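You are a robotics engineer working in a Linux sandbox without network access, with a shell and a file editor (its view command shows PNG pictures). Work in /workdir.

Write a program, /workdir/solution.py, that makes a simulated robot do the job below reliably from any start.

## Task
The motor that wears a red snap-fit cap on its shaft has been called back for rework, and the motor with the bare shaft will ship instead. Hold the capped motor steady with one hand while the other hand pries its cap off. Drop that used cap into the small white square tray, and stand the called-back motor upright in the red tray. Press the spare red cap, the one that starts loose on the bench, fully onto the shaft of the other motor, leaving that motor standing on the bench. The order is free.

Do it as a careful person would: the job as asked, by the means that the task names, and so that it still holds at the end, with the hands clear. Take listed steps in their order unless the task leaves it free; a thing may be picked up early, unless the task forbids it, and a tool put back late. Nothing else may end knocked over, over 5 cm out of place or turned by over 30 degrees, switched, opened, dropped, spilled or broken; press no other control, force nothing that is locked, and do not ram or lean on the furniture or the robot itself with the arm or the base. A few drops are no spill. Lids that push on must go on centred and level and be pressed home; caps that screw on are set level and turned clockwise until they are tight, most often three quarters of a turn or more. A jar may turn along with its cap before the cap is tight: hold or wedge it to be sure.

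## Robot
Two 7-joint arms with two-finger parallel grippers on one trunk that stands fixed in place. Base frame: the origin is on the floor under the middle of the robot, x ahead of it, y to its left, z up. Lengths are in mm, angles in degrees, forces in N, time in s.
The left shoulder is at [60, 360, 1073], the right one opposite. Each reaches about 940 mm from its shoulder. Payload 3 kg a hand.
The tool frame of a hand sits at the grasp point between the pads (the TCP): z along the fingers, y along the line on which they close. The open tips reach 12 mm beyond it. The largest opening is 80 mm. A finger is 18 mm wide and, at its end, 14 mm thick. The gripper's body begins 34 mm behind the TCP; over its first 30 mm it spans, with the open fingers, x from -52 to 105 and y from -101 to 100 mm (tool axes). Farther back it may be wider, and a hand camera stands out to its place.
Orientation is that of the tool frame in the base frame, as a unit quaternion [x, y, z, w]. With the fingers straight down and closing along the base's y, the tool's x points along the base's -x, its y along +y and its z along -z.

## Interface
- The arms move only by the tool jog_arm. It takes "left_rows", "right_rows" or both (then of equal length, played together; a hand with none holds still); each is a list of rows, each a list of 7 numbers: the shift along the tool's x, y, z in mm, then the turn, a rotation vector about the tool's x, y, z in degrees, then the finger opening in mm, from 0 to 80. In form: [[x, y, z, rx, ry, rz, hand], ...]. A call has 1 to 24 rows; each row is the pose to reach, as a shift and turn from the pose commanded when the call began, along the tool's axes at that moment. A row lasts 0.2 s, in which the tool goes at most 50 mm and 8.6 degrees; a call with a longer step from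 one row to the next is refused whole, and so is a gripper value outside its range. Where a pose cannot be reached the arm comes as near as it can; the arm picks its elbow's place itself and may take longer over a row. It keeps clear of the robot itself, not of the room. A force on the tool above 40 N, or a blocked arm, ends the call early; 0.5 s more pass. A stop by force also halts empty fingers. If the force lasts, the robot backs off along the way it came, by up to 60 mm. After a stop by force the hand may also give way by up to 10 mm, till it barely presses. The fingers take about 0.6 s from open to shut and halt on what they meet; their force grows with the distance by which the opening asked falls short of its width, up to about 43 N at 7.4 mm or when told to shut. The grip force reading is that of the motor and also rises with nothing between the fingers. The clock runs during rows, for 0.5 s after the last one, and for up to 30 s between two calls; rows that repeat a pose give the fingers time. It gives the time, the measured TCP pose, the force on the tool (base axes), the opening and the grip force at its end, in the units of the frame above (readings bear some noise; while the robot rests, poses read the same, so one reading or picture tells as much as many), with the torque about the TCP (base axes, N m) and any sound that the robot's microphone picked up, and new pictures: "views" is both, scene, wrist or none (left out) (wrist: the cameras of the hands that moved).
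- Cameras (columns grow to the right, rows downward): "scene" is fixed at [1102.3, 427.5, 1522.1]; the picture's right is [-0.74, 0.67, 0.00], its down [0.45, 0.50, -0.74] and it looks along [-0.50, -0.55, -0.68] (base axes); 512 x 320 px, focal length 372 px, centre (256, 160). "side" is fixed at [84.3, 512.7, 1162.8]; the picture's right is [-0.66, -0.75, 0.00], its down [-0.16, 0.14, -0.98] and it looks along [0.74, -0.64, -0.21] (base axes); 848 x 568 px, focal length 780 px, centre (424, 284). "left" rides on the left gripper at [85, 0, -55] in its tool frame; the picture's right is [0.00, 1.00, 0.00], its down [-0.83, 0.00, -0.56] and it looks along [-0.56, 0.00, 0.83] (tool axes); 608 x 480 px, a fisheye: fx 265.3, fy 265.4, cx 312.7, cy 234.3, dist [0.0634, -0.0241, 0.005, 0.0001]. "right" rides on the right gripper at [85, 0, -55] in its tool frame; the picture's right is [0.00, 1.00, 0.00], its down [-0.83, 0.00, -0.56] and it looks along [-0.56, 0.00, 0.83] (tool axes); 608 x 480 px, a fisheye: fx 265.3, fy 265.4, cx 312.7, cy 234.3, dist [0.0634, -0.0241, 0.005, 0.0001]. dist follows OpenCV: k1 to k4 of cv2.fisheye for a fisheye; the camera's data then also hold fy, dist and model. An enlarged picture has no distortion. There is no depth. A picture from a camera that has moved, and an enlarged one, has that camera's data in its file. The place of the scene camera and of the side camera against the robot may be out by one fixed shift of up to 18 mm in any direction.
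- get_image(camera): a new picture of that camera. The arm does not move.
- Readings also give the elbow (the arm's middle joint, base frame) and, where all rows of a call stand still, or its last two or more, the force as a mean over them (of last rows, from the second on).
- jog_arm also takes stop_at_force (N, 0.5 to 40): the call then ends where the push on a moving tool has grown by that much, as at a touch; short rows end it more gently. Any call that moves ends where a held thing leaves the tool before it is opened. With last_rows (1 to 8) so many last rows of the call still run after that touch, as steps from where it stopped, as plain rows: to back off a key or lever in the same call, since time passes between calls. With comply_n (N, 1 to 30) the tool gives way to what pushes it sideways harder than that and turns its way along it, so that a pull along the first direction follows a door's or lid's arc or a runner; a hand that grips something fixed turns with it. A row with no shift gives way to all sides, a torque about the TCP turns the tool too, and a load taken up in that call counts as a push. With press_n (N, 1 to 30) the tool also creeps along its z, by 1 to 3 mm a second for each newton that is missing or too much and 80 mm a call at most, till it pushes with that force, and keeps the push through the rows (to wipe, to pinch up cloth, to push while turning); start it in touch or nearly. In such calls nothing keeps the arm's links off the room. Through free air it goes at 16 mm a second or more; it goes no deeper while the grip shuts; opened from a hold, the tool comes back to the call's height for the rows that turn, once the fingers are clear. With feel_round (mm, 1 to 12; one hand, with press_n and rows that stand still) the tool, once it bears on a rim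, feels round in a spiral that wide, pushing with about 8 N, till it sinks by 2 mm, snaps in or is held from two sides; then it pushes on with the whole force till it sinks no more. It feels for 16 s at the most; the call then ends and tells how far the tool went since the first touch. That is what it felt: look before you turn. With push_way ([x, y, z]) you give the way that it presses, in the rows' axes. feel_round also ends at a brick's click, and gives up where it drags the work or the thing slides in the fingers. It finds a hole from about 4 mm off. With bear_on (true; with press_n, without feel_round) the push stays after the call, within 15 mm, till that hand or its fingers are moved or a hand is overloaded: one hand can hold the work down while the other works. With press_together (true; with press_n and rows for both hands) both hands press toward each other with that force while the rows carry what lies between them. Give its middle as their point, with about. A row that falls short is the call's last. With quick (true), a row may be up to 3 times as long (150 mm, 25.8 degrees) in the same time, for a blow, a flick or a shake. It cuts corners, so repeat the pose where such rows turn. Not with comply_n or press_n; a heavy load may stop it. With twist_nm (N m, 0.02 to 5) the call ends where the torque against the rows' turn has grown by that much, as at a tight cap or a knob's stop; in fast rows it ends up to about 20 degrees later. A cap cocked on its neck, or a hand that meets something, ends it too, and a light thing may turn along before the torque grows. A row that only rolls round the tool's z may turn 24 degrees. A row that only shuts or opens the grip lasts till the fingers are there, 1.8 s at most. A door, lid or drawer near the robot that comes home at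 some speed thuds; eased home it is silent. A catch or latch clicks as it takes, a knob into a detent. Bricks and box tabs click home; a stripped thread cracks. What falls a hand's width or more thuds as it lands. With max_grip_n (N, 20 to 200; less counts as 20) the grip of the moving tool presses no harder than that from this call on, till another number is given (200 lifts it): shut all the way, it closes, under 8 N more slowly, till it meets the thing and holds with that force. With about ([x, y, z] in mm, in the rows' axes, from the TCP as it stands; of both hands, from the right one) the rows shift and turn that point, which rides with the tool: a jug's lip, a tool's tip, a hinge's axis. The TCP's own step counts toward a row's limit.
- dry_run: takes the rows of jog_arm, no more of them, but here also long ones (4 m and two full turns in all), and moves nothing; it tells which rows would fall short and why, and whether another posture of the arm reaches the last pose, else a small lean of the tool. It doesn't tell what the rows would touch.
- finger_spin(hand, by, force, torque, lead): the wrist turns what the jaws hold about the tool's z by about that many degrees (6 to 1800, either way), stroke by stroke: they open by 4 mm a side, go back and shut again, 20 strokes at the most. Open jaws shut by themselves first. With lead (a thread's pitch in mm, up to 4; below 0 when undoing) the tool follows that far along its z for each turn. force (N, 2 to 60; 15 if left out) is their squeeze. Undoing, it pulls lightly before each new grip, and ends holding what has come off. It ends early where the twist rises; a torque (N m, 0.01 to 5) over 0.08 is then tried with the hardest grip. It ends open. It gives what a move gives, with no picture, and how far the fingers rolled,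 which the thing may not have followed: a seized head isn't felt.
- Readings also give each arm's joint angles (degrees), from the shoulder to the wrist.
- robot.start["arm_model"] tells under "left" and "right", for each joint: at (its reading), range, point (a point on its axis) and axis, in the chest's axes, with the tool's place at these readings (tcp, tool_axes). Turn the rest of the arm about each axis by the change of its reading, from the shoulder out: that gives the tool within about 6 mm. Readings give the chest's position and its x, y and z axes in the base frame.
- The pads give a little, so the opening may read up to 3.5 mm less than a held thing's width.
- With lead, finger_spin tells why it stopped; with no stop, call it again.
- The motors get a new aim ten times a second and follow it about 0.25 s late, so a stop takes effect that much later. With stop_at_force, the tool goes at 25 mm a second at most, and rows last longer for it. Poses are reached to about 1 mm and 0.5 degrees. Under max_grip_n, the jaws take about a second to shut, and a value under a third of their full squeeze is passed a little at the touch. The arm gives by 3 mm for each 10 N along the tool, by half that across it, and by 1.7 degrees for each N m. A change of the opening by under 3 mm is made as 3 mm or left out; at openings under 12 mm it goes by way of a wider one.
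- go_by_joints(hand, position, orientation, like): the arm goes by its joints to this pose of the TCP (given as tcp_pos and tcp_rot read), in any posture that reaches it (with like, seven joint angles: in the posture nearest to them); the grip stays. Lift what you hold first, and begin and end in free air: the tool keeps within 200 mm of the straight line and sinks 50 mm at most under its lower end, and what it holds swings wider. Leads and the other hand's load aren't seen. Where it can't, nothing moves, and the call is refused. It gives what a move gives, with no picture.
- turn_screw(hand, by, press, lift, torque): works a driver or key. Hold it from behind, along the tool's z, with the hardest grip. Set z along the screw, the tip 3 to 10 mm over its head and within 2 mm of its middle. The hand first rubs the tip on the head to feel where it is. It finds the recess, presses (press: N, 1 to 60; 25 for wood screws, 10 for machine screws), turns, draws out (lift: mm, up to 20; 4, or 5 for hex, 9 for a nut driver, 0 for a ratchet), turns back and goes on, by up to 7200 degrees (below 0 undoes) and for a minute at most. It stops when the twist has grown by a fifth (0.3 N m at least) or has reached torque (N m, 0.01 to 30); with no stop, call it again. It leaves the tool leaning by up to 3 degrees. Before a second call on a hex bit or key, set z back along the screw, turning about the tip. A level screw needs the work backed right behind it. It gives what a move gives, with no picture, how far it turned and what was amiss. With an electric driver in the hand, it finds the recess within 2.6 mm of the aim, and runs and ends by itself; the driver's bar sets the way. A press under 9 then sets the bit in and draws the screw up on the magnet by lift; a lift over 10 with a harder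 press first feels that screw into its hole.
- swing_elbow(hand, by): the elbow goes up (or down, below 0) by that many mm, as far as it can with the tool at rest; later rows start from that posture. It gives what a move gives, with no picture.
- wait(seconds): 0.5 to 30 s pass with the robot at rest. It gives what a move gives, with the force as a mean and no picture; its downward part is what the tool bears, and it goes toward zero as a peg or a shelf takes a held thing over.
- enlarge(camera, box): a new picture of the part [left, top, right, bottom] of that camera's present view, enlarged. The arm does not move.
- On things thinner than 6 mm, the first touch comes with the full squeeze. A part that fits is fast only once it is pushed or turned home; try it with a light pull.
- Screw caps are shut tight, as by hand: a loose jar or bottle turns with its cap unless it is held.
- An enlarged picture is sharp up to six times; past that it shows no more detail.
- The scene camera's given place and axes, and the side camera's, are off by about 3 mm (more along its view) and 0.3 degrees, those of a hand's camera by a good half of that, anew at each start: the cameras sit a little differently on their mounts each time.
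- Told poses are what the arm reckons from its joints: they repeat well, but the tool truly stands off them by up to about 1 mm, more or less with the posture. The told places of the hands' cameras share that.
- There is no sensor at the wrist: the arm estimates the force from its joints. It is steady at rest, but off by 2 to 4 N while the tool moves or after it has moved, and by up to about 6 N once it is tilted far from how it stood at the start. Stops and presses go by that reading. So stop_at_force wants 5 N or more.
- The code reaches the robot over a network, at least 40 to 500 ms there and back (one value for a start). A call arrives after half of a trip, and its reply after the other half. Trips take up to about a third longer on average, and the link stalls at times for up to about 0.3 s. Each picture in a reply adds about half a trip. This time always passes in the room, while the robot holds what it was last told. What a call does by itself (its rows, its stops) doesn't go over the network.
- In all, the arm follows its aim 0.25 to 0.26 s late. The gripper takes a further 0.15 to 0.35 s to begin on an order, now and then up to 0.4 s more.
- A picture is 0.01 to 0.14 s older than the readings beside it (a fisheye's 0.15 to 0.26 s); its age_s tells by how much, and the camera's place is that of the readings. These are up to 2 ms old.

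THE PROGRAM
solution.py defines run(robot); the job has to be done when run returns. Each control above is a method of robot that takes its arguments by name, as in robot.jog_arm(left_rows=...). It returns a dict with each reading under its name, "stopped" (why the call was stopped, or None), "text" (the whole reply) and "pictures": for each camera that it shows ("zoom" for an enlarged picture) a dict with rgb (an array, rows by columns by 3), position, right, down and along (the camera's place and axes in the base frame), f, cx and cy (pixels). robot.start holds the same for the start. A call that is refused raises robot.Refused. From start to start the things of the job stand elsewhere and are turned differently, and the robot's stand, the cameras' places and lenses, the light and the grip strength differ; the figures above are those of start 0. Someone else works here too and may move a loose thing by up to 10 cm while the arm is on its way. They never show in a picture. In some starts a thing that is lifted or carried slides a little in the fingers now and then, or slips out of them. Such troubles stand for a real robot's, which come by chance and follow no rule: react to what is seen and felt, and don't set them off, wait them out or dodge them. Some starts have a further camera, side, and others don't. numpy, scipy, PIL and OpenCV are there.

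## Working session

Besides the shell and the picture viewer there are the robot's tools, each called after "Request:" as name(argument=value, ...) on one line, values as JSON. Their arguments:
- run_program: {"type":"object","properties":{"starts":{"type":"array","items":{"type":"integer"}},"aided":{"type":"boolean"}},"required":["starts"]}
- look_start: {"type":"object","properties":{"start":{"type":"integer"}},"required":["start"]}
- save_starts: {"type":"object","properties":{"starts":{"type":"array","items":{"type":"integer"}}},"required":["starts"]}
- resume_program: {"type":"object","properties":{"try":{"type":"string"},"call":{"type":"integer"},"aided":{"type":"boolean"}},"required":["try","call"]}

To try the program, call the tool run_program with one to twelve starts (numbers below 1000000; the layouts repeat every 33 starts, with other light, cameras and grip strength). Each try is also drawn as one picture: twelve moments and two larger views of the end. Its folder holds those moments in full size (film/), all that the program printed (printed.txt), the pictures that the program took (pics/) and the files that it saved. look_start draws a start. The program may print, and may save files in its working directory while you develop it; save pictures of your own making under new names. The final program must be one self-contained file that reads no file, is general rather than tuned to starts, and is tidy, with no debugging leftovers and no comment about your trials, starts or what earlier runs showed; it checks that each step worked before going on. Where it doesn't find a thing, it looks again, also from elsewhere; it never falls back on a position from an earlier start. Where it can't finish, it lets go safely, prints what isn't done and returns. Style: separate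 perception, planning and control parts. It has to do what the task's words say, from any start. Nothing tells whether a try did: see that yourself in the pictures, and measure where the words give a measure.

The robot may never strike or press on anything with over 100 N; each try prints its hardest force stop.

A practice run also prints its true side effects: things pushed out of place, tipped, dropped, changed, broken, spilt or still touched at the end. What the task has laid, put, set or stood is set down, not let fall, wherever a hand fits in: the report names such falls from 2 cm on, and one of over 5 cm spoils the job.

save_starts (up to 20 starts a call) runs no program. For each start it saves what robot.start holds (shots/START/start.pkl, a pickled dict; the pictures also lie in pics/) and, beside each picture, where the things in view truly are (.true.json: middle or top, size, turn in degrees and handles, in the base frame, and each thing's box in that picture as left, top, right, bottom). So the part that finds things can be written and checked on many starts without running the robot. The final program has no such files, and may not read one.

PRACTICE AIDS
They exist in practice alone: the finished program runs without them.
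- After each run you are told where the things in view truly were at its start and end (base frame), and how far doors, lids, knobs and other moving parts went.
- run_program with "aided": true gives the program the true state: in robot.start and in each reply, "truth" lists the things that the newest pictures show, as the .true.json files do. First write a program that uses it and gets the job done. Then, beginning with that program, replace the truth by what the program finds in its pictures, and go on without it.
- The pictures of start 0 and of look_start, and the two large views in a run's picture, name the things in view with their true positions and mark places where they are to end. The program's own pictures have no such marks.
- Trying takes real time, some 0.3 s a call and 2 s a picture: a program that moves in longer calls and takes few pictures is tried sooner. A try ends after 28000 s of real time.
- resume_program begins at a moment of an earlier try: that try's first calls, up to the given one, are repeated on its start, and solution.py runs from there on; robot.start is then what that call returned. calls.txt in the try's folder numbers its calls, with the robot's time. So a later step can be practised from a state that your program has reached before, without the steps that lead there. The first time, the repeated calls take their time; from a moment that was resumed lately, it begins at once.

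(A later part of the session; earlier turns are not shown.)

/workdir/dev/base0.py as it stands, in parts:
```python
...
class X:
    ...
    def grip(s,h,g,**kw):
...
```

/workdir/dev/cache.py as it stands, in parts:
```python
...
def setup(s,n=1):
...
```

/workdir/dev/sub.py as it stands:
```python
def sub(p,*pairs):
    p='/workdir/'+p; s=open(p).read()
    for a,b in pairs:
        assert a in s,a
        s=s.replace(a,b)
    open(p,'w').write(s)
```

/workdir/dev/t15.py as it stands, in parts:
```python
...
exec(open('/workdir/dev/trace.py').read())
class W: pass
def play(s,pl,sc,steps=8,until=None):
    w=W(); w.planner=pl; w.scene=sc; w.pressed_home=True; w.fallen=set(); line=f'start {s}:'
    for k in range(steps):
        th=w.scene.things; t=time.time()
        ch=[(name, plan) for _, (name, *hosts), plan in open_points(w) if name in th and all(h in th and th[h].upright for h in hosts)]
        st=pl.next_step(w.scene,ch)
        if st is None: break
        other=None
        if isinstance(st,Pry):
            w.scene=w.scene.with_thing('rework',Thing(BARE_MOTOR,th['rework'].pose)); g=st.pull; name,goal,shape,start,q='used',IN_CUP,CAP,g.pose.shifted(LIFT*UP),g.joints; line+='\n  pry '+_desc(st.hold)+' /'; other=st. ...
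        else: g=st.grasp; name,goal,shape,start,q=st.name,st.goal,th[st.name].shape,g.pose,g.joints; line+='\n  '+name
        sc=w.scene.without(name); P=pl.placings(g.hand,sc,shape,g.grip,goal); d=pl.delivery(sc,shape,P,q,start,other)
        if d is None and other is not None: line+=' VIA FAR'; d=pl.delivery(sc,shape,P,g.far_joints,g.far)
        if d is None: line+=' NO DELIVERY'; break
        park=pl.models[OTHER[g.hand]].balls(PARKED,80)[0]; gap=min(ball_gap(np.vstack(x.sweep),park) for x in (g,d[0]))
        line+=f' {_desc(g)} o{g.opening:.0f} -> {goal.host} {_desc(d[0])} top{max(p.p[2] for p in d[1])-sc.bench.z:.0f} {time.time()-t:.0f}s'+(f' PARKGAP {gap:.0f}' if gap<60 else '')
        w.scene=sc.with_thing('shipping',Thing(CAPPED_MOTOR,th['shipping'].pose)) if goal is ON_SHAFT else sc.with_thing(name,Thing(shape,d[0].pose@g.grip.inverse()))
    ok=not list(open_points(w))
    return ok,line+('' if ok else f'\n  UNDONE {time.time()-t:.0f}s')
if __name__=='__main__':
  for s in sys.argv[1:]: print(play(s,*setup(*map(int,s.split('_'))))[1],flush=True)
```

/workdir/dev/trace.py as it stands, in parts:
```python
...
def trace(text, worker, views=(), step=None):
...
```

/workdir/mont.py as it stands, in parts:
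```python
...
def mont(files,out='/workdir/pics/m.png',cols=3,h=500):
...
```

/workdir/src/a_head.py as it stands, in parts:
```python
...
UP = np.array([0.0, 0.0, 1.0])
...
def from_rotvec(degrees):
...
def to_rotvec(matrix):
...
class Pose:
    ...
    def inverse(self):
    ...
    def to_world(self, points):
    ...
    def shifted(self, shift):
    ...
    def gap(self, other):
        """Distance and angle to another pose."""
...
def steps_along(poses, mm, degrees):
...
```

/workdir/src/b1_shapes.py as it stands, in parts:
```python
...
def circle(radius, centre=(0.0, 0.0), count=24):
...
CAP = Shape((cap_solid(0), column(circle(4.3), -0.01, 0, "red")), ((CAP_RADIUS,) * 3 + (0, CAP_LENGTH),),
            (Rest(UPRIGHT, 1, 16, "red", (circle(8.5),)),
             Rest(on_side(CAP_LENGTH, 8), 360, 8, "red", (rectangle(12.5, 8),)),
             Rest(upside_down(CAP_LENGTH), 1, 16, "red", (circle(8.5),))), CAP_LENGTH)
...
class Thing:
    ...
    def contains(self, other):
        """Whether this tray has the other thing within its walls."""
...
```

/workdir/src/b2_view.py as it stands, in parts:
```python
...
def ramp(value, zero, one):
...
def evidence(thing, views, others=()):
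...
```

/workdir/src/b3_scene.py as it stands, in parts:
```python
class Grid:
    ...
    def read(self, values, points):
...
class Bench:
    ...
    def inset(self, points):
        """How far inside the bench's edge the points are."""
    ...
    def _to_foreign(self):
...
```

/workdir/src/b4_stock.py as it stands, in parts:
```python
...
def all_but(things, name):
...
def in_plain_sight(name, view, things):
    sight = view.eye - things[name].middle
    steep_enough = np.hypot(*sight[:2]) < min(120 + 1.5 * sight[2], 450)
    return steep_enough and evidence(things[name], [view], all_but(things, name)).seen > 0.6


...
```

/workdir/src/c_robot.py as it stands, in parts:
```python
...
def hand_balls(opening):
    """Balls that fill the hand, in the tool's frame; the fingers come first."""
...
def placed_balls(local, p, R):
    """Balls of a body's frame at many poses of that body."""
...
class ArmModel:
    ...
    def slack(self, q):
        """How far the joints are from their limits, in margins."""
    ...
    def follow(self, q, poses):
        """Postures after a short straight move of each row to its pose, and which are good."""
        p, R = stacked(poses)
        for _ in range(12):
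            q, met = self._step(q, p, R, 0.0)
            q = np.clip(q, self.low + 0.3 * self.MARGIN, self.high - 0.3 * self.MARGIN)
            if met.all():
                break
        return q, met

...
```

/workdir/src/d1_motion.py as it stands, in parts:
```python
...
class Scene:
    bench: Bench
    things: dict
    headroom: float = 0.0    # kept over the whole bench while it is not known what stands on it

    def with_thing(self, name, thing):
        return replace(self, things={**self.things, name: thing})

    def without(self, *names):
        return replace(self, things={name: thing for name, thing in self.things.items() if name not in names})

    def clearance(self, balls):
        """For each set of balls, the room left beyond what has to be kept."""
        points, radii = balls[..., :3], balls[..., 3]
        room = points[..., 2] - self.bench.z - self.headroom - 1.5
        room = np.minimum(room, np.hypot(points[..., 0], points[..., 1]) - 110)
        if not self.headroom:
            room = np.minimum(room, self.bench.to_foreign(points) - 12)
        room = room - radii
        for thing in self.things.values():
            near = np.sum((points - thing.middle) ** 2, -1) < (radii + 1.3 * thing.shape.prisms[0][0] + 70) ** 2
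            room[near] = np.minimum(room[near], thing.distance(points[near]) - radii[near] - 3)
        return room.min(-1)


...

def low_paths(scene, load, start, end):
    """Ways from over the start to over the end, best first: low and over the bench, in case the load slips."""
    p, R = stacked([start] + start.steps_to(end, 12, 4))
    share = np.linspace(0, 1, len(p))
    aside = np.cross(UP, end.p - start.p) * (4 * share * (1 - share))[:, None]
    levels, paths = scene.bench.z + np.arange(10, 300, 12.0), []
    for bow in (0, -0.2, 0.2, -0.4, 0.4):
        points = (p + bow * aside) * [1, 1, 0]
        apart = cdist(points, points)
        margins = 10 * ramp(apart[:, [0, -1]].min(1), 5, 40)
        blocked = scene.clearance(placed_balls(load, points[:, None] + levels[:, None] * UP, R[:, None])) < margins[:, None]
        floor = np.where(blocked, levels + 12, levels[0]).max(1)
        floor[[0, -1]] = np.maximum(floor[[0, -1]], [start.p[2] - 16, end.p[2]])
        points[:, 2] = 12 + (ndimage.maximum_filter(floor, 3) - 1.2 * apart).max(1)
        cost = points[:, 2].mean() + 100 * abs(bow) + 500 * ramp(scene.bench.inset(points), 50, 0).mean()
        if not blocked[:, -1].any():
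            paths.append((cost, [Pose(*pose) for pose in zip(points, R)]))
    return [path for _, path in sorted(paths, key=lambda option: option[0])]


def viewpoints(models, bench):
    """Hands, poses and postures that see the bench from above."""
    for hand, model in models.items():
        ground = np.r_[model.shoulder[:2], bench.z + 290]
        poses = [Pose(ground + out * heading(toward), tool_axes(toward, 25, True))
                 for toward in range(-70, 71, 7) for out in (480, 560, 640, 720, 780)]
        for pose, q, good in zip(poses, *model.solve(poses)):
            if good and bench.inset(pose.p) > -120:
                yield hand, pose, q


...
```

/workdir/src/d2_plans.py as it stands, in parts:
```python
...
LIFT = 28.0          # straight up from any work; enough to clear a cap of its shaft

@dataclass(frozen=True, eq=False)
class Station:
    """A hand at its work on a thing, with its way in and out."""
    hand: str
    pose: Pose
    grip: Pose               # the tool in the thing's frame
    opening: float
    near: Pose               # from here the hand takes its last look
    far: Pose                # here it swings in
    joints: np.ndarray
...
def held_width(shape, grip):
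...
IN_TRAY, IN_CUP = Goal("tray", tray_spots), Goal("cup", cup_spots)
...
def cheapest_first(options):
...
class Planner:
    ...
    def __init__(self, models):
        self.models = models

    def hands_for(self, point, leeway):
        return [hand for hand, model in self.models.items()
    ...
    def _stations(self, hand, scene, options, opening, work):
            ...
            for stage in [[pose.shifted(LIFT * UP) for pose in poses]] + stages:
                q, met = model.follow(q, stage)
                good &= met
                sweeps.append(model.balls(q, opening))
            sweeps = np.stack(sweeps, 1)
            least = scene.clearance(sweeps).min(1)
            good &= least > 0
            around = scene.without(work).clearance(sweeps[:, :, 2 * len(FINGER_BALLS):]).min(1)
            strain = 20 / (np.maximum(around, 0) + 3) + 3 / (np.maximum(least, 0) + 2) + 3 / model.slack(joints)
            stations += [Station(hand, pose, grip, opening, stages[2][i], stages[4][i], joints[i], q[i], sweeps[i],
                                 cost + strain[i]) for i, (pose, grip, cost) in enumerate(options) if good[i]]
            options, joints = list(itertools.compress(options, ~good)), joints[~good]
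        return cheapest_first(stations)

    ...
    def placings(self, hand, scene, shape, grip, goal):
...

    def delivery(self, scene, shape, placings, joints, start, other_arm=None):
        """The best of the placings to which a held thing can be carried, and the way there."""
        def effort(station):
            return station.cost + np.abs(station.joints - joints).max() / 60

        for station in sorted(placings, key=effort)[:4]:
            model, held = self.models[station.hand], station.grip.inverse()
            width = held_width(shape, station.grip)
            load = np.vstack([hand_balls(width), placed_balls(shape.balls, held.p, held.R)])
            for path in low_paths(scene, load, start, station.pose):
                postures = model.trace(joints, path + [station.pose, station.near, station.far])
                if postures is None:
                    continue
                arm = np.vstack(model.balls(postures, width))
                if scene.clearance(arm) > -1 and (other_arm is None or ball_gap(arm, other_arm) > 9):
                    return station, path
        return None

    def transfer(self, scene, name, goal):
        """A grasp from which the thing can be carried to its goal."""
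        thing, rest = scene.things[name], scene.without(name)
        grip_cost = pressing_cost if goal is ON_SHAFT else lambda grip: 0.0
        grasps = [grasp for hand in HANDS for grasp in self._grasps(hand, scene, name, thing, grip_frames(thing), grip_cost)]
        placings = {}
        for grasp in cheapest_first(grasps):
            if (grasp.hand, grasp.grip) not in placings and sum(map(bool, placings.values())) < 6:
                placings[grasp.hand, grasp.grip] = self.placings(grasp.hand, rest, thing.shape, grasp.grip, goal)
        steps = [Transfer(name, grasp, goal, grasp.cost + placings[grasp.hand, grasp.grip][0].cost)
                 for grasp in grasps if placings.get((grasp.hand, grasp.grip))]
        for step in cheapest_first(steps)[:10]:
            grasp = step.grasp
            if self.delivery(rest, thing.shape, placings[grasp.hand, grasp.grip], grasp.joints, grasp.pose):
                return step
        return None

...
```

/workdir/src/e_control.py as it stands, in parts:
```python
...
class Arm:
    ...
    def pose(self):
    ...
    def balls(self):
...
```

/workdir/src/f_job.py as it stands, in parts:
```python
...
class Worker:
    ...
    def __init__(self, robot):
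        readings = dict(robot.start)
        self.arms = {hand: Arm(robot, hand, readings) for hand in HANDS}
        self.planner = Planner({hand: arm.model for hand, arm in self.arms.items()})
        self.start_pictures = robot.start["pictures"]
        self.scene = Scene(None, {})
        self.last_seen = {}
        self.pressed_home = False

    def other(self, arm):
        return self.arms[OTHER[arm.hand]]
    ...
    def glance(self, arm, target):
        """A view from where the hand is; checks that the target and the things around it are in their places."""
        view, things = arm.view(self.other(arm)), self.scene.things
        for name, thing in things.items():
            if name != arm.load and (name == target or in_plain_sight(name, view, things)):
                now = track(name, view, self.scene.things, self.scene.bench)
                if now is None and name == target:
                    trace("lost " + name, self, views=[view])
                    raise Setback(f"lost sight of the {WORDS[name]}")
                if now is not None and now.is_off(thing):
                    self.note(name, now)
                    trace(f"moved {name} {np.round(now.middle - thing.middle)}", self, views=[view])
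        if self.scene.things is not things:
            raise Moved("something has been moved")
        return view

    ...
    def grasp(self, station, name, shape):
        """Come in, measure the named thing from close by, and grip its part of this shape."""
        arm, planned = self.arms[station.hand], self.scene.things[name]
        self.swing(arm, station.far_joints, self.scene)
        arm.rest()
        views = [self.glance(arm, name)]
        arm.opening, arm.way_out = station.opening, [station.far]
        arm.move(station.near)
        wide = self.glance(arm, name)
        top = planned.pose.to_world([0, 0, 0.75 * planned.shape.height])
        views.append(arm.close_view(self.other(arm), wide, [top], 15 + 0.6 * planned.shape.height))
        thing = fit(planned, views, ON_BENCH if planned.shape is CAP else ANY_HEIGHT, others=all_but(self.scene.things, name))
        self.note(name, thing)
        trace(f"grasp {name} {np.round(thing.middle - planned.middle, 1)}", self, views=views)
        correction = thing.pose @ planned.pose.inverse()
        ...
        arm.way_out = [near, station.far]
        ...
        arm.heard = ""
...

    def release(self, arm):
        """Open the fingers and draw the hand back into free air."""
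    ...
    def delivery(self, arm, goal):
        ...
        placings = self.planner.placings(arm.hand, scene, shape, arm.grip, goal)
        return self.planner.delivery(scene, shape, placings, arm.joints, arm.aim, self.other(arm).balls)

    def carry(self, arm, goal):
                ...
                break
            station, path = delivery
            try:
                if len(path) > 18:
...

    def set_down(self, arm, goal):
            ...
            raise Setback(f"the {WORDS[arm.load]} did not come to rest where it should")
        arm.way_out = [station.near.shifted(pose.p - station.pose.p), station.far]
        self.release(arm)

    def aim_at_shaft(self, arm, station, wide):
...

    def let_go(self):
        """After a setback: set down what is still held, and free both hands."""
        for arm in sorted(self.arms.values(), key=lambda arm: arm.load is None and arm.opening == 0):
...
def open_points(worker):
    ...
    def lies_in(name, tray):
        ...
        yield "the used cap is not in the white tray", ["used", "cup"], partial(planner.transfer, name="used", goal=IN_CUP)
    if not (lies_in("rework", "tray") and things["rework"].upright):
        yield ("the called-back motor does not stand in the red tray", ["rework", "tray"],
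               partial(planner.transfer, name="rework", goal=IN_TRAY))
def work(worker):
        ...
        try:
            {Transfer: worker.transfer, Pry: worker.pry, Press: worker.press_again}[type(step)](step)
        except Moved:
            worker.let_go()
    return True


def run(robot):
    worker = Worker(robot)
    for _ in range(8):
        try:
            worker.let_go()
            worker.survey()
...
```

```bash
cd /workdir && export OMP_NUM_THREADS=1 && ls runs/011_start99/film; awk '$2>286 && $2<312' runs/011_start99/calls.txt; cat > /tmp/a.py <<'E'
exec(open('/workdir/dev/t15.py').read().split("if __name__")[0])
def plot(sc,paths,k=0.8):
    b=sc.bench; im=np.zeros(b.to_edge.shape+(3,),np.uint8); im[b.to_edge>0]=(30,70,30); im[b.bare]=(40,110,40); im[b._to_foreign[...,4]<5]=(150,110,50)
    im=cv2.resize(im,None,fx=10*k,fy=10*k,interpolation=0)
    P=lambda p:tuple(int(v) for v in ((p[:2]-b.grid.low+5)*k)[::-1])
    for t in sc.things.values():
        for p in t.pose.to_world(t.shape.balls[:,:3]): cv2.circle(im,P(p),2,(255,255,255),-1)
    for path in paths:
        for i,p in enumerate(path):
            cv2.circle(im,P(p.p),2,(255,255,0),-1)
            if i%4==0: cv2.putText(im,f'{p.p[2]-b.z:.0f}',P(p.p+[25,-12,0]),0,0.35,(255,200,200))
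    return im[int(450*k):int(1050*k),int(700*k):int(1750*k)]
if __name__=='__main__':
  out=[]
  for s in map(int,sys.argv[1:]):
    pl,sc=setup(s); got=[]; D=pl.delivery
    def d(*a):
        r=D(*a)
        if r and len(a)==6 or r and a[1] is CAP and a[4].p[2]>sc.bench.z+150: got.append(r[1])
        return r
    pl.delivery=d; play(s,pl,sc); out.append(plot(sc,got))
  mont(out,cols=2,h=480)
E
cp /tmp/a.py dev/paths.py; python dev/paths.py 0 5 8 20 27 30
```

```text
00_0s.png
01_19s.png
02_52s.png
03_73s.png
04_96s.png
05_148s.png
06_222s.png
07_268s.png
08_334s.png
09_397s.png
10_508s.png
11_570s.png
128 286.6 s jog_arm
129 290.4 s jog_arm
130 292.8 s jog_arm
131 294.4 s jog_arm
132 297.0 s jog_arm
133 300.1 s go_by_joints
134 303.2 s go_by_joints
135 306.5 s jog_arm
136 308.1 s jog_arm
137 309.3 s jog_arm
138 310.9 s go_by_joints
```

View /workdir/pics/m.png

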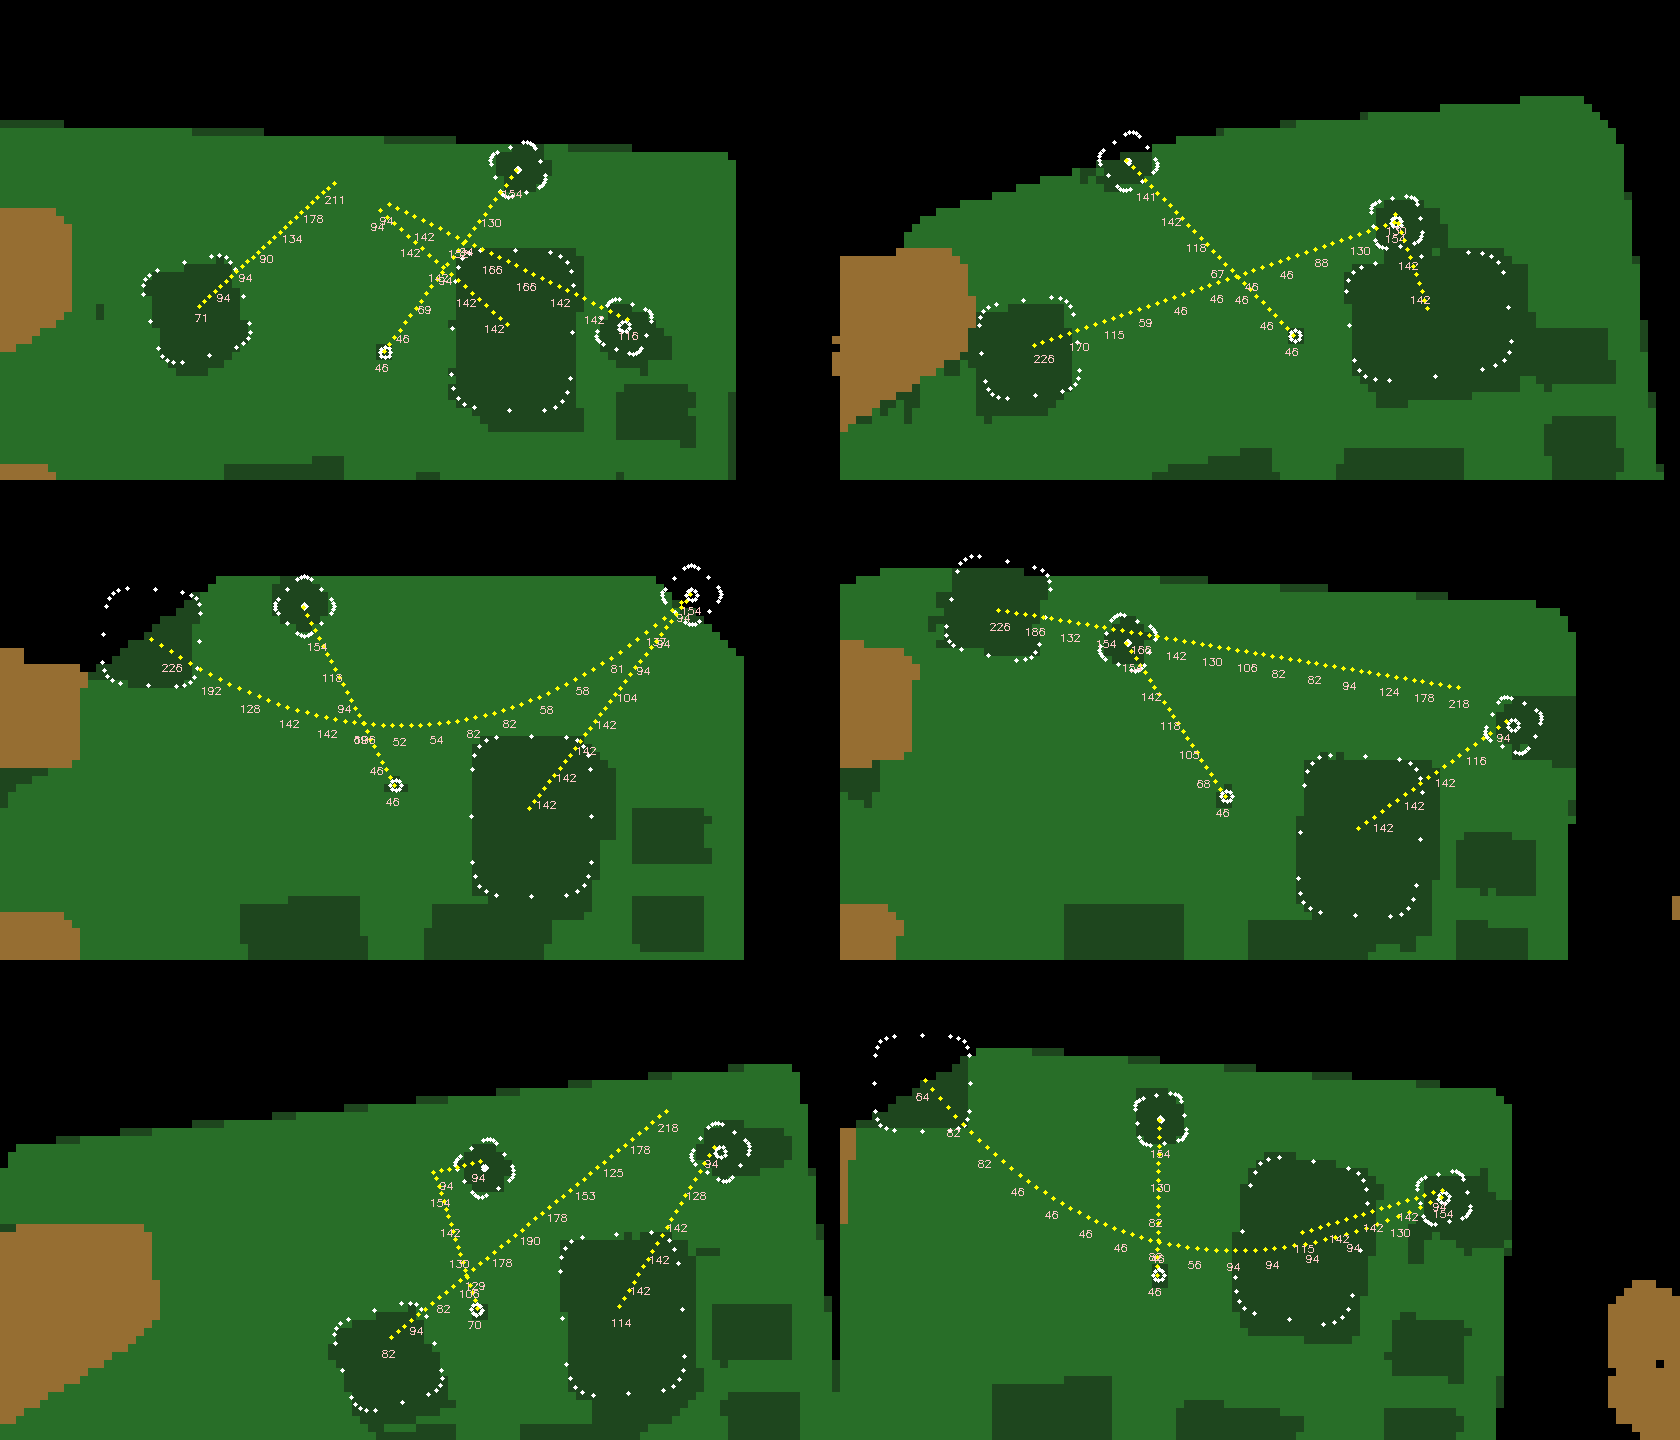

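```bash
cd /workdir && export OMP_NUM_THREADS=1 && cat > /tmp/e.py <<'E'
exec(open('/workdir/dev/sub.py').read())
s=open('/workdir/src/d1_motion.py').read()
a=s.index('def low_paths'); b=s.index('def viewpoints')
s=s[:a]+'''def low_paths(scene, load, start, end):
    """Ways from over the start to over the end, with their risks: the lower and the farther from the edge the better."""
    distance, angle = start.gap(end)
    share = np.linspace(0, 1, int(max(distance / 12, angle / 3)) + 2)[:, None]
    swing, paths = to_rotvec(start.R.T @ end.R), []
    for bow, turning in itertools.product((0, -0.2, 0.2, -0.4, 0.4), ((0, 1), (0, 0.5), (0.2, 0.7), (0.5, 1))):
        points = start.p + share * (end.p - start.p) + 4 * bow * share * (1 - share) * np.cross(UP, end.p - start.p)
        points[:, 2] = min(start.p[2], end.p[2])
        R = start.R @ from_rotvec(ramp(share, *turning) * swing)
        apart = cdist(points, points)
        points[[0, -1], 2] = start.p[2], end.p[2]
        margins, blocked = 10 * ramp(apart[:, [0, -1]].min(1), 5, 40), np.ones(len(points), bool)
        while blocked.any() and points[:, 2].max() < scene.bench.z + 300:
            lack = margins[blocked] - scene.clearance(placed_balls(load, points[blocked], R[blocked]))
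            blocked[blocked] = lack > 0
            points[blocked, 2] += np.maximum(lack[lack > 0], 6)
        if not blocked.any():
            points[:, 2] = 6 + (ndimage.maximum_filter(points[:, 2], 3) - 1.5 * apart).max(1)
            height = points[:, 2] - scene.bench.z
            risk = np.mean(height + 300 * ramp(scene.bench.inset(points), 30 + height / 2, 0)) + 60 * abs(bow)
            paths.append((risk, [Pose(*pose) for pose in zip(points, R)]))
    return sorted(paths, key=lambda option: option[0])


'''+s[b:]
open('/workdir/src/d1_motion.py','w').write(s)
sub('src/d1_motion.py',
("""    headroom: float = 0.0    # kept over the whole bench while it is not known what stands on it
""","""    headroom: float = 0.0            # kept over the whole bench while it is not known what stands on it
    other_arm: np.ndarray = None     # its balls, where it may be in the way
"""),
("""        room = room - radii
""","""        if self.other_arm is not None:
            gaps = cdist(points.reshape(-1, 3), self.other_arm[:, :3]) - self.other_arm[:, 3]
            room = np.minimum(room, gaps.min(1).reshape(room.shape) - 6)
        room = room - radii
"""))
s=open('/workdir/src/d2_plans.py').read()
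a=s.index('    def delivery'); b=s.index('    def transfer')
s=s[:a]+'''    def deliveries(self, scene, shape, placings, joints, start):
        """Ways on which a held thing can be carried to the best of the placings."""
        def effort(station):
            return station.cost + np.abs(station.joints - joints).max() / 60

        for station in sorted(placings, key=effort)[:4]:
            model, held = self.models[station.hand], station.grip.inverse()
            width = held_width(shape, station.grip)
            load = np.vstack([hand_balls(width), placed_balls(shape.balls, held.p, held.R)])
            for risk, path in low_paths(scene, load, start, station.pose.shifted(LIFT * UP))[:10]:
                way = steps_along([start, *path, station.pose, station.near, station.far], 25, 8)
                postures = model.trace(joints, way)
                if postures is not None and scene.clearance(model.balls(postures, width)).min() > -1:
                    yield Delivery(station, path, effort(station) + risk / 20)
                    break

'''+s[b:]
open('/workdir/src/d2_plans.py','w').write(s)
sub('src/d2_plans.py',
("if self.delivery(rest, thing.shape, placings[grasp.hand, grasp.grip], grasp.joints, grasp.pose):","if any(self.deliveries(rest, thing.shape, placings[grasp.hand, grasp.grip], grasp.joints, grasp.pose)):"),
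("""@dataclass(frozen=True, eq=False)
class Pry:""","""@dataclass(frozen=True, eq=False)
class Delivery:
    station: Station
    path: list
    cost: float


@dataclass(frozen=True, eq=False)
class Pry:"""))
sub('src/f_job.py',
("""        return self.planner.delivery(scene, shape, placings, arm.joints, arm.aim, self.other(arm).balls)
""","""        scene = replace(scene, other_arm=self.other(arm).balls)
        return next(iter(cheapest_first(self.planner.deliveries(scene, shape, placings, arm.joints, arm.aim))), None)
"""),("station, path = delivery\n","station, path = delivery.station, delivery.path\n"))
sub('dev/t15.py',
("d=pl.delivery(sc,shape,P,q,start,other)","d=best(pl,replace(sc,other_arm=other),shape,P,q,start)"),
("d=pl.delivery(sc,shape,P,g.far_joints,g.far)","d=best(pl,sc,shape,P,g.far_joints,g.far)"),
("class W: pass","""class W: pass
GOT=[]
def best(pl,*a):
    for d in cheapest_first(pl.deliveries(*a)): GOT.append(d.path); return d.station,d.path"""))
s=open('/workdir/dev/paths.py').read()
s=s[:s.index("    pl,sc=setup(s)")]+"    pl,sc=setup(s); GOT.clear(); print(play(s,pl,sc)[1]); out.append(plot(sc,GOT,0.6))\n  mont(out,cols=2,h=360)\n"
open('/workdir/dev/paths.py','w').write(s)
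E
python /tmp/e.py; time python dev/paths.py 0 5 8 20 27 30 | cut -c1-200
```

```text
start 0:
  spare r [ 885. -125.  817.] az64 lean38A h17 c3.0 o34 -> shipping r [658.  41. 909.] az120 lean38A h17 c0.9 top145 2s
  rework l [844. 179. 868.] az-20 lean38B h67 c1.3 o80 -> None l [ 700. -118.  867.] az-10 lean38B h67 c1.1 top166 28s
  pry l [ 713. -105.  867.] az-100 lean52A h67 c3.3 / r [ 710. -123.  907.] az80 lean75A h17 c1.2 o34 -> cup r [ 828. -356.  826.] az-105 lean0A h17 c4.1 top143 4s
  rework r [ 708. -129.  867.] az80 lean30B h67 c1.0 o80 -> tray r [851.  29. 870.] az43 lean30B h67 c3.0 top138 2s
start 5:
  spare r [864. -38. 812.] az62 lean45A h17 c3.6 o34 -> shipping r [ 646. -246.  903.] az56 lean45A h17 c0.9 top144 1s
  pry l [721. 102. 861.] az-81 lean67A h67 c1.6 / r [723.  88. 903.] az89 lean68A h17 c1.2 o34 -> cup r [ 877. -362.  831.] az-60 lean38B h17 c8.5 top144 3s
  rework l [714.  89. 863.] az9 lean30A h67 c1.0 o80 -> tray l [831. 130. 865.] az7 lean30A h67 c1.9 top138 2s
start 8:
  spare r [ 827. -112.  823.] az90 lean38A h17 c2.0 o34 -> shipping r [ 605. -225.  915.] az145 lean38A h17 c0.7 top145 2s
  pry l [597. 268. 870.] az-134 lean75A h67 c1.3 / r [588. 258. 913.] az66 lean45B h17 c1.2 o34 -> cup r [ 644. -416.  835.] az-20 lean15B h17 c4.0 top143 3s
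  rework l [596. 253. 872.] az136 lean38A h67 c0.9 o80 -> tray l [856.  57. 876.] az15 lean38A h67 c2.3 top138 2s
start 20:
  spare r [ 841. -123.  819.] az84 lean38A h17 c2.0 o34 -> shipping r [ 650. -246.  910.] az126 lean38A h17 c0.8 top146 2s
  pry l [757. 246. 867.] az-117 lean60A h67 c1.6 / r [751. 234. 908.] az63 lean68B h17 c2.0 o34 -> cup r [ 608. -410.  828.] az-40 lean8B h17 c3.9 top146 2s
  rework l [747. 228. 868.] az63 lean38A h67 c1.0 o80 -> tray l [880.  46. 872.] az-3 lean38A h67 c2.2 top139 2s
start 27:
  pry l [691. 305. 858.] az-124 lean60A h67 c1.7 / r [684. 294. 899.] az56 lean67B h17 c1.9 o34 -> cup r [ 917. -116.  846.] az20 lean38B h17 c8.6 top157 2s
  rework l [680. 288. 859.] az56 lean37A h67 c1.0 o80 -> tray l [878. 170. 862.] az19 lean38A h67 c2.2 top139 2s
  shipping l [697.  -4. 859.] az33 lean30A h67 c0.9 o80 -> None l [711. -63. 859.] az18 lean30A h67 c0.6 top104 35s
  spare l [880.  -8. 813.] az-26 lean45A h21 c10.3 o34 -> shipping l [718. -59. 904.] az-22 lean45A h21 c1.2 top149 1s
start 30:
  spare r [ 839. -208.  821.] az79 lean37A h17 c1.9 o34 -> shipping r [ 645. -206.  912.] az119 lean37A h17 c0.7 top145 2s
  pry l [740. 161. 868.] az-77 lean82A h67 c2.1 / r [742. 147. 910.] az83 lean68A h17 c1.3 o34 -> cup r [ 595. -498.  829.] az-40 lean7B h17 c4.2 top145 3s
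  rework r [733. 148. 870.] az13 lean38A h67 c1.2 o80 -> tray r [786. -27. 873.] az-9 lean38A h67 c2.0 top138 2s
real	1m40.237s
user	1m39.324s
sys	0m0.892s
```

View /workdir/pics/m.png

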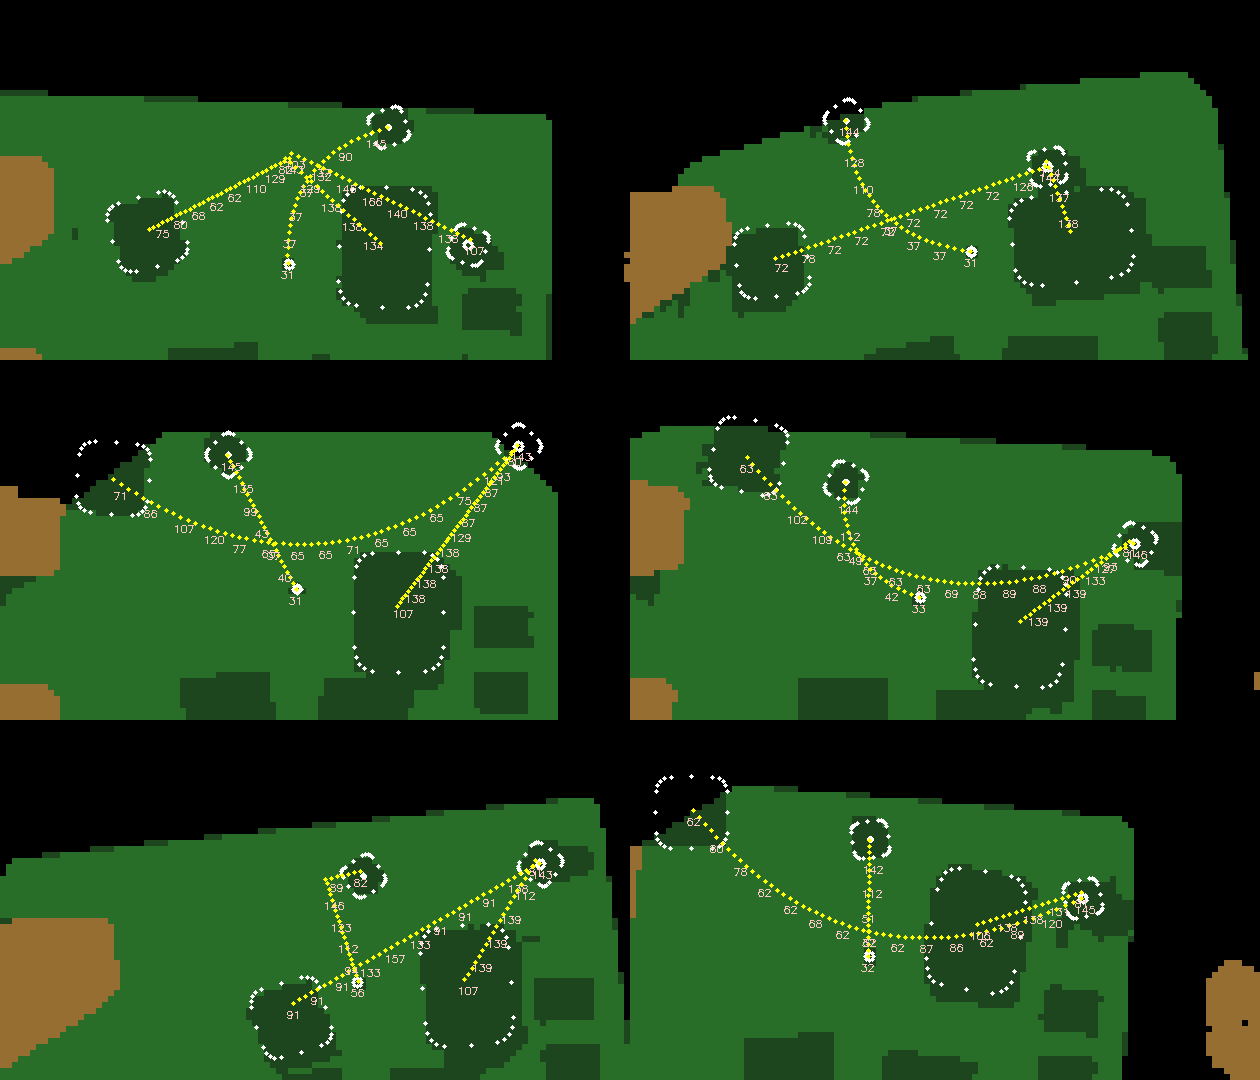

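```bash
cd /workdir && export OMP_NUM_THREADS=1 && cat > /tmp/e.py <<'E'
exec(open('/workdir/dev/sub.py').read())
sub('src/b4_stock.py',
("""    return steep_enough and evidence(""","""    stowed = any(other.shape.hollow and other.contains(things[name]) for other in all_but(things, name))
    return steep_enough and not stowed and evidence("""))
sub('src/d2_plans.py',
("""        self.models = models
""","""        self.models = models
        self.failed = []    # tool poses of grasps that went wrong
"""),
("""            strain = 20 / (np.maximum(around, 0) + 3) + 3 / (np.maximum(least, 0) + 2) + 3 / model.slack(joints)
""","""            strain = 20 / (np.maximum(around, 0) + 3) + 3 / (np.maximum(least, 0) + 2) + 3 / model.slack(joints)
            strain += [5 * sum(max(pose.gap(failed)) < 25 for failed in self.failed) for pose in poses]
"""))
sub('src/f_job.py',
("""        self.pressed_home = False
""","""        self.pressed_home = False
        self.set_in_tray = False
"""),
("""        self.swing(arm, station.far_joints, self.scene)
""","""        self.grasps.append(station.pose)
        self.swing(arm, station.far_joints, self.scene)
"""),
("""        self.last_seen = {}
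""","""        self.last_seen = {}
        self.grasps = []
"""),
("""        arm.way_out = [station.near.shifted(pose.p - station.pose.p), station.far]
        self.release(arm)
""","""        self.set_in_tray |= goal is IN_TRAY
        arm.way_out = [station.near.shifted(pose.p - station.pose.p), station.far]
        self.release(arm)
"""),
("""    def let_go(self):
""","""    def do(self, step):
        self.grasps = []
        try:
            {Transfer: self.transfer, Pry: self.pry, Press: self.press_again}[type(step)](step)
        except Moved:
            self.let_go()
        except Exception:
            self.planner.failed += self.grasps
            raise

    def let_go(self):
"""),
("""        try:
            {Transfer: worker.transfer, Pry: worker.pry, Press: worker.press_again}[type(step)](step)
        except Moved:
            worker.let_go()
""","""        worker.do(step)
"""),
("""    if not (lies_in("rework", "tray") and things["rework"].upright):
        yield ("the called-back motor does not stand in the red tray",""","""    if not (lies_in("rework", "tray") and things["rework"].upright and worker.set_in_tray):
        yield ("the called-back motor has not been stood in the red tray","""),
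("for _ in range(8):\n        try:\n            worker.let_go()","for _ in range(12):\n        try:\n            worker.let_go()"),
("""        if self.scene.things is not things:
""","""        trace(f"glance {target}", self, views=[view])
        if self.scene.things is not things:
"""))
sub('dev/t15.py',("w.fallen=set()","w.set_in_tray=True"))
E
python /tmp/e.py; sh build.sh; for s in 17 50 83; do ls shots/$s/pics | tr '\n' ' '; python - <<E
import json,glob
for f in sorted(glob.glob('shots/$s/pics/*scene.true.json')):
    d=json.load(open(f))
    for t in (d if isinstance(d,list) else d.get('things',[])): print(str(t)[:250])
E
done; python - <<'E'
exec(open('/workdir/dev/common.py').read())
from PIL import Image
ims=[np.array(Image.open(f).convert('RGB')) for s in (17,50,83) for f in sorted(glob.glob(f'shots/{s}/pics/*scene.png'))]
mont(ims,cols=2,h=440)
E
```

```text
000_left.json 000_left.png 000_left.true.json 000_right.json 000_right.png 000_right.true.json 000_scene.json 000_scene.png 000_scene.true.json 000_side.json 000_side.png 000_side.true.json {'name': 'finished motor', 'centre': [399.0, 611.0, 842.0], 'size': [60.0, 62.0, 84.0], 'yaw': 105.0, 'tilt': 0, 'foot_top_z': [800.0, 884.0], 'box': [229, 228, 260, 271]}
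{'name': 'shaft cap', 'centre': [400.0, 611.0, 904.0], 'size': [17.0, 17.0, 25.0], 'yaw': 105.0, 'tilt': 0, 'foot_top_z': [892.0, 917.0], 'box': [240, 230, 248, 243]}
{'name': 'white counting cup', 'centre': [661.0, 279.0, 820.0], 'size': [120.0, 120.0, 40.0], 'yaw': -44.0, 'tilt': 0, 'foot_top_z': [800.0, 840.0], 'box': [195, 118, 218, 154]}
{'name': 'red rework tray', 'top': [543.0, 704.0, 842.0], 'size': [176.0, 126.0], 'yaw': 134.0}
{'name': 'finished motor', 'centre': [410.0, 485.0, 842.0], 'size': [60.0, 62.0, 84.0], 'yaw': 76.0, 'tilt': 0, 'foot_top_z': [800.0, 884.0], 'box': [249, 186, 279, 228]}
{'name': 'motor shaft', 'centre': [411.0, 485.0, 900.0], 'moves': 'turns', 'axis': [0.0, 0.0, 1.0], 'pivot': [411.0, 485.0, 890.0], 'now': 0.0, 'shut_open': [0.0, 360.0]}
{'name': 'red rework tray', 'centre': [543.0, 704.0, 824.0], 'size': [200.0, 150.0, 45.0], 'yaw': 134.0, 'tilt': 179, 'foot_top_z': [800.0, 848.0], 'box': [132, 218, 214, 320]}
{'name': 'shaft cap', 'centre': [681.0, 533.0, 813.0], 'size': [17.0, 17.0, 25.0], 'yaw': 133.0, 'tilt': 0, 'foot_top_z': [800.0, 825.0], 'box': [163, 187, 170, 197]}
{'name': 'packing bench left drawer', 'centre': [545.0, 557.0, 690.0], 'handles': [[388.0, 410.0, 715.0]], 'moves': 'slides', 'axis': [-0.73, -0.68, 0.0], 'now': 0.0, 'shut_open': [0.0, 340.0], 'box': [278, 206, 291, 236]}
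{'name': 'desiccant sachet', 'centre': [486.0, 839.0, 803.0], 'corners': [[430.0, 845.0, 807.0], [494.0, 782.0, 802.0], [542.0, 832.0, 804.0], [477.0, 894.0, 811.0]], 'top_z': 811.0, 'box': [139, 313, 172, 320]}
{'name': 'front carton flap', 'centre': [891.0, 59.0, 990.0], 'moves': 'turns', 'axis': [0.68, -0.73, 0.0], 'pivot': [905.0, 73.0, 968.0], 'now': 132.0, 'shut_open': [0.0, 150.0], 'box': [180, 23, 198, 58]}
000_left.json 000_left.png 000_left.true.json 000_right.json 000_right.png 000_right.true.json 000_scene.json 000_scene.png 000_scene.true.json 000_side.json 000_side.png 000_side.true.json {'name': 'finished motor', 'centre': [400.0, 610.0, 842.0], 'size': [60.0, 62.0, 84.0], 'yaw': 105.0, 'tilt': 0, 'foot_top_z': [800.0, 884.0], 'box': [221, 232, 252, 272]}
{'name': 'shaft cap', 'centre': [401.0, 611.0, 904.0], 'size': [17.0, 17.0, 25.0], 'yaw': 105.0, 'tilt': 0, 'foot_top_z': [892.0, 917.0], 'box': [232, 237, 240, 248]}
{'name': 'white counting cup', 'centre': [662.0, 278.0, 820.0], 'size': [120.0, 120.0, 40.0], 'yaw': -44.0, 'tilt': 0, 'foot_top_z': [800.0, 840.0], 'box': [205, 105, 250, 145]}
{'name': 'red rework tray', 'top': [544.0, 704.0, 842.0], 'size': [176.0, 126.0], 'yaw': 134.0}
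{'name': 'finished motor', 'centre': [410.0, 485.0, 842.0], 'size': [60.0, 62.0, 84.0], 'yaw': 76.0, 'tilt': 0, 'foot_top_z': [800.0, 884.0], 'box': [246, 190, 276, 230]}
{'name': 'motor shaft', 'centre': [411.0, 485.0, 900.0], 'moves': 'turns', 'axis': [0.0, 0.0, 1.0], 'pivot': [411.0, 485.0, 890.0], 'now': 0.0, 'shut_open': [0.0, 360.0]}
{'name': 'front carton flap', 'centre': [891.0, 59.0, 990.0], 'moves': 'turns', 'axis': [0.68, -0.73, 0.0], 'pivot': [905.0, 72.0, 968.0], 'now': 132.0, 'shut_open': [0.0, 150.0], 'box': [197, 0, 213, 42]}
000_left.json 000_left.png 000_left.true.json 000_right.json 000_right.png 000_right.true.json 000_scene.json 000_scene.png 000_scene.true.json 000_side.json 000_side.png 000_side.true.json {'name': 'finished motor', 'centre': [399.0, 611.0, 842.0], 'size': [60.0, 62.0, 84.0], 'yaw': 105.0, 'tilt': 0, 'foot_top_z': [800.0, 884.0], 'box': [281, 216, 313, 257]}
{'name': 'shaft cap', 'centre': [400.0, 611.0, 904.0], 'size': [17.0, 17.0, 25.0], 'yaw': 105.0, 'tilt': 0, 'foot_top_z': [892.0, 917.0], 'box': [294, 219, 303, 231]}
{'name': 'white counting cup', 'centre': [661.0, 279.0, 820.0], 'size': [120.0, 120.0, 40.0], 'yaw': -44.0, 'tilt': 0, 'foot_top_z': [800.0, 840.0], 'box': [165, 127, 220, 172]}
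{'name': 'red rework tray', 'top': [543.0, 704.0, 842.0], 'size': [176.0, 126.0], 'yaw': 134.0}
{'name': 'finished motor', 'centre': [410.0, 485.0, 842.0], 'size': [60.0, 62.0, 84.0], 'yaw': 76.0, 'tilt': 0, 'foot_top_z': [800.0, 884.0], 'box': [272, 176, 297, 213]}
{'name': 'motor shaft', 'centre': [411.0, 485.0, 900.0], 'moves': 'turns', 'axis': [0.0, 0.0, 1.0], 'pivot': [411.0, 485.0, 890.0], 'now': 0.0, 'shut_open': [0.0, 360.0]}
{'name': 'red rework tray', 'centre': [543.0, 704.0, 824.0], 'size': [200.0, 150.0, 45.0], 'yaw': 134.0, 'tilt': 179, 'foot_top_z': [800.0, 848.0], 'box': [189, 236, 295, 320]}
{'name': 'shaft cap', 'centre': [681.0, 533.0, 813.0], 'size': [17.0, 17.0, 25.0], 'yaw': 133.0, 'tilt': 0, 'foot_top_z': [800.0, 825.0], 'box': [181, 220, 189, 230]}
```

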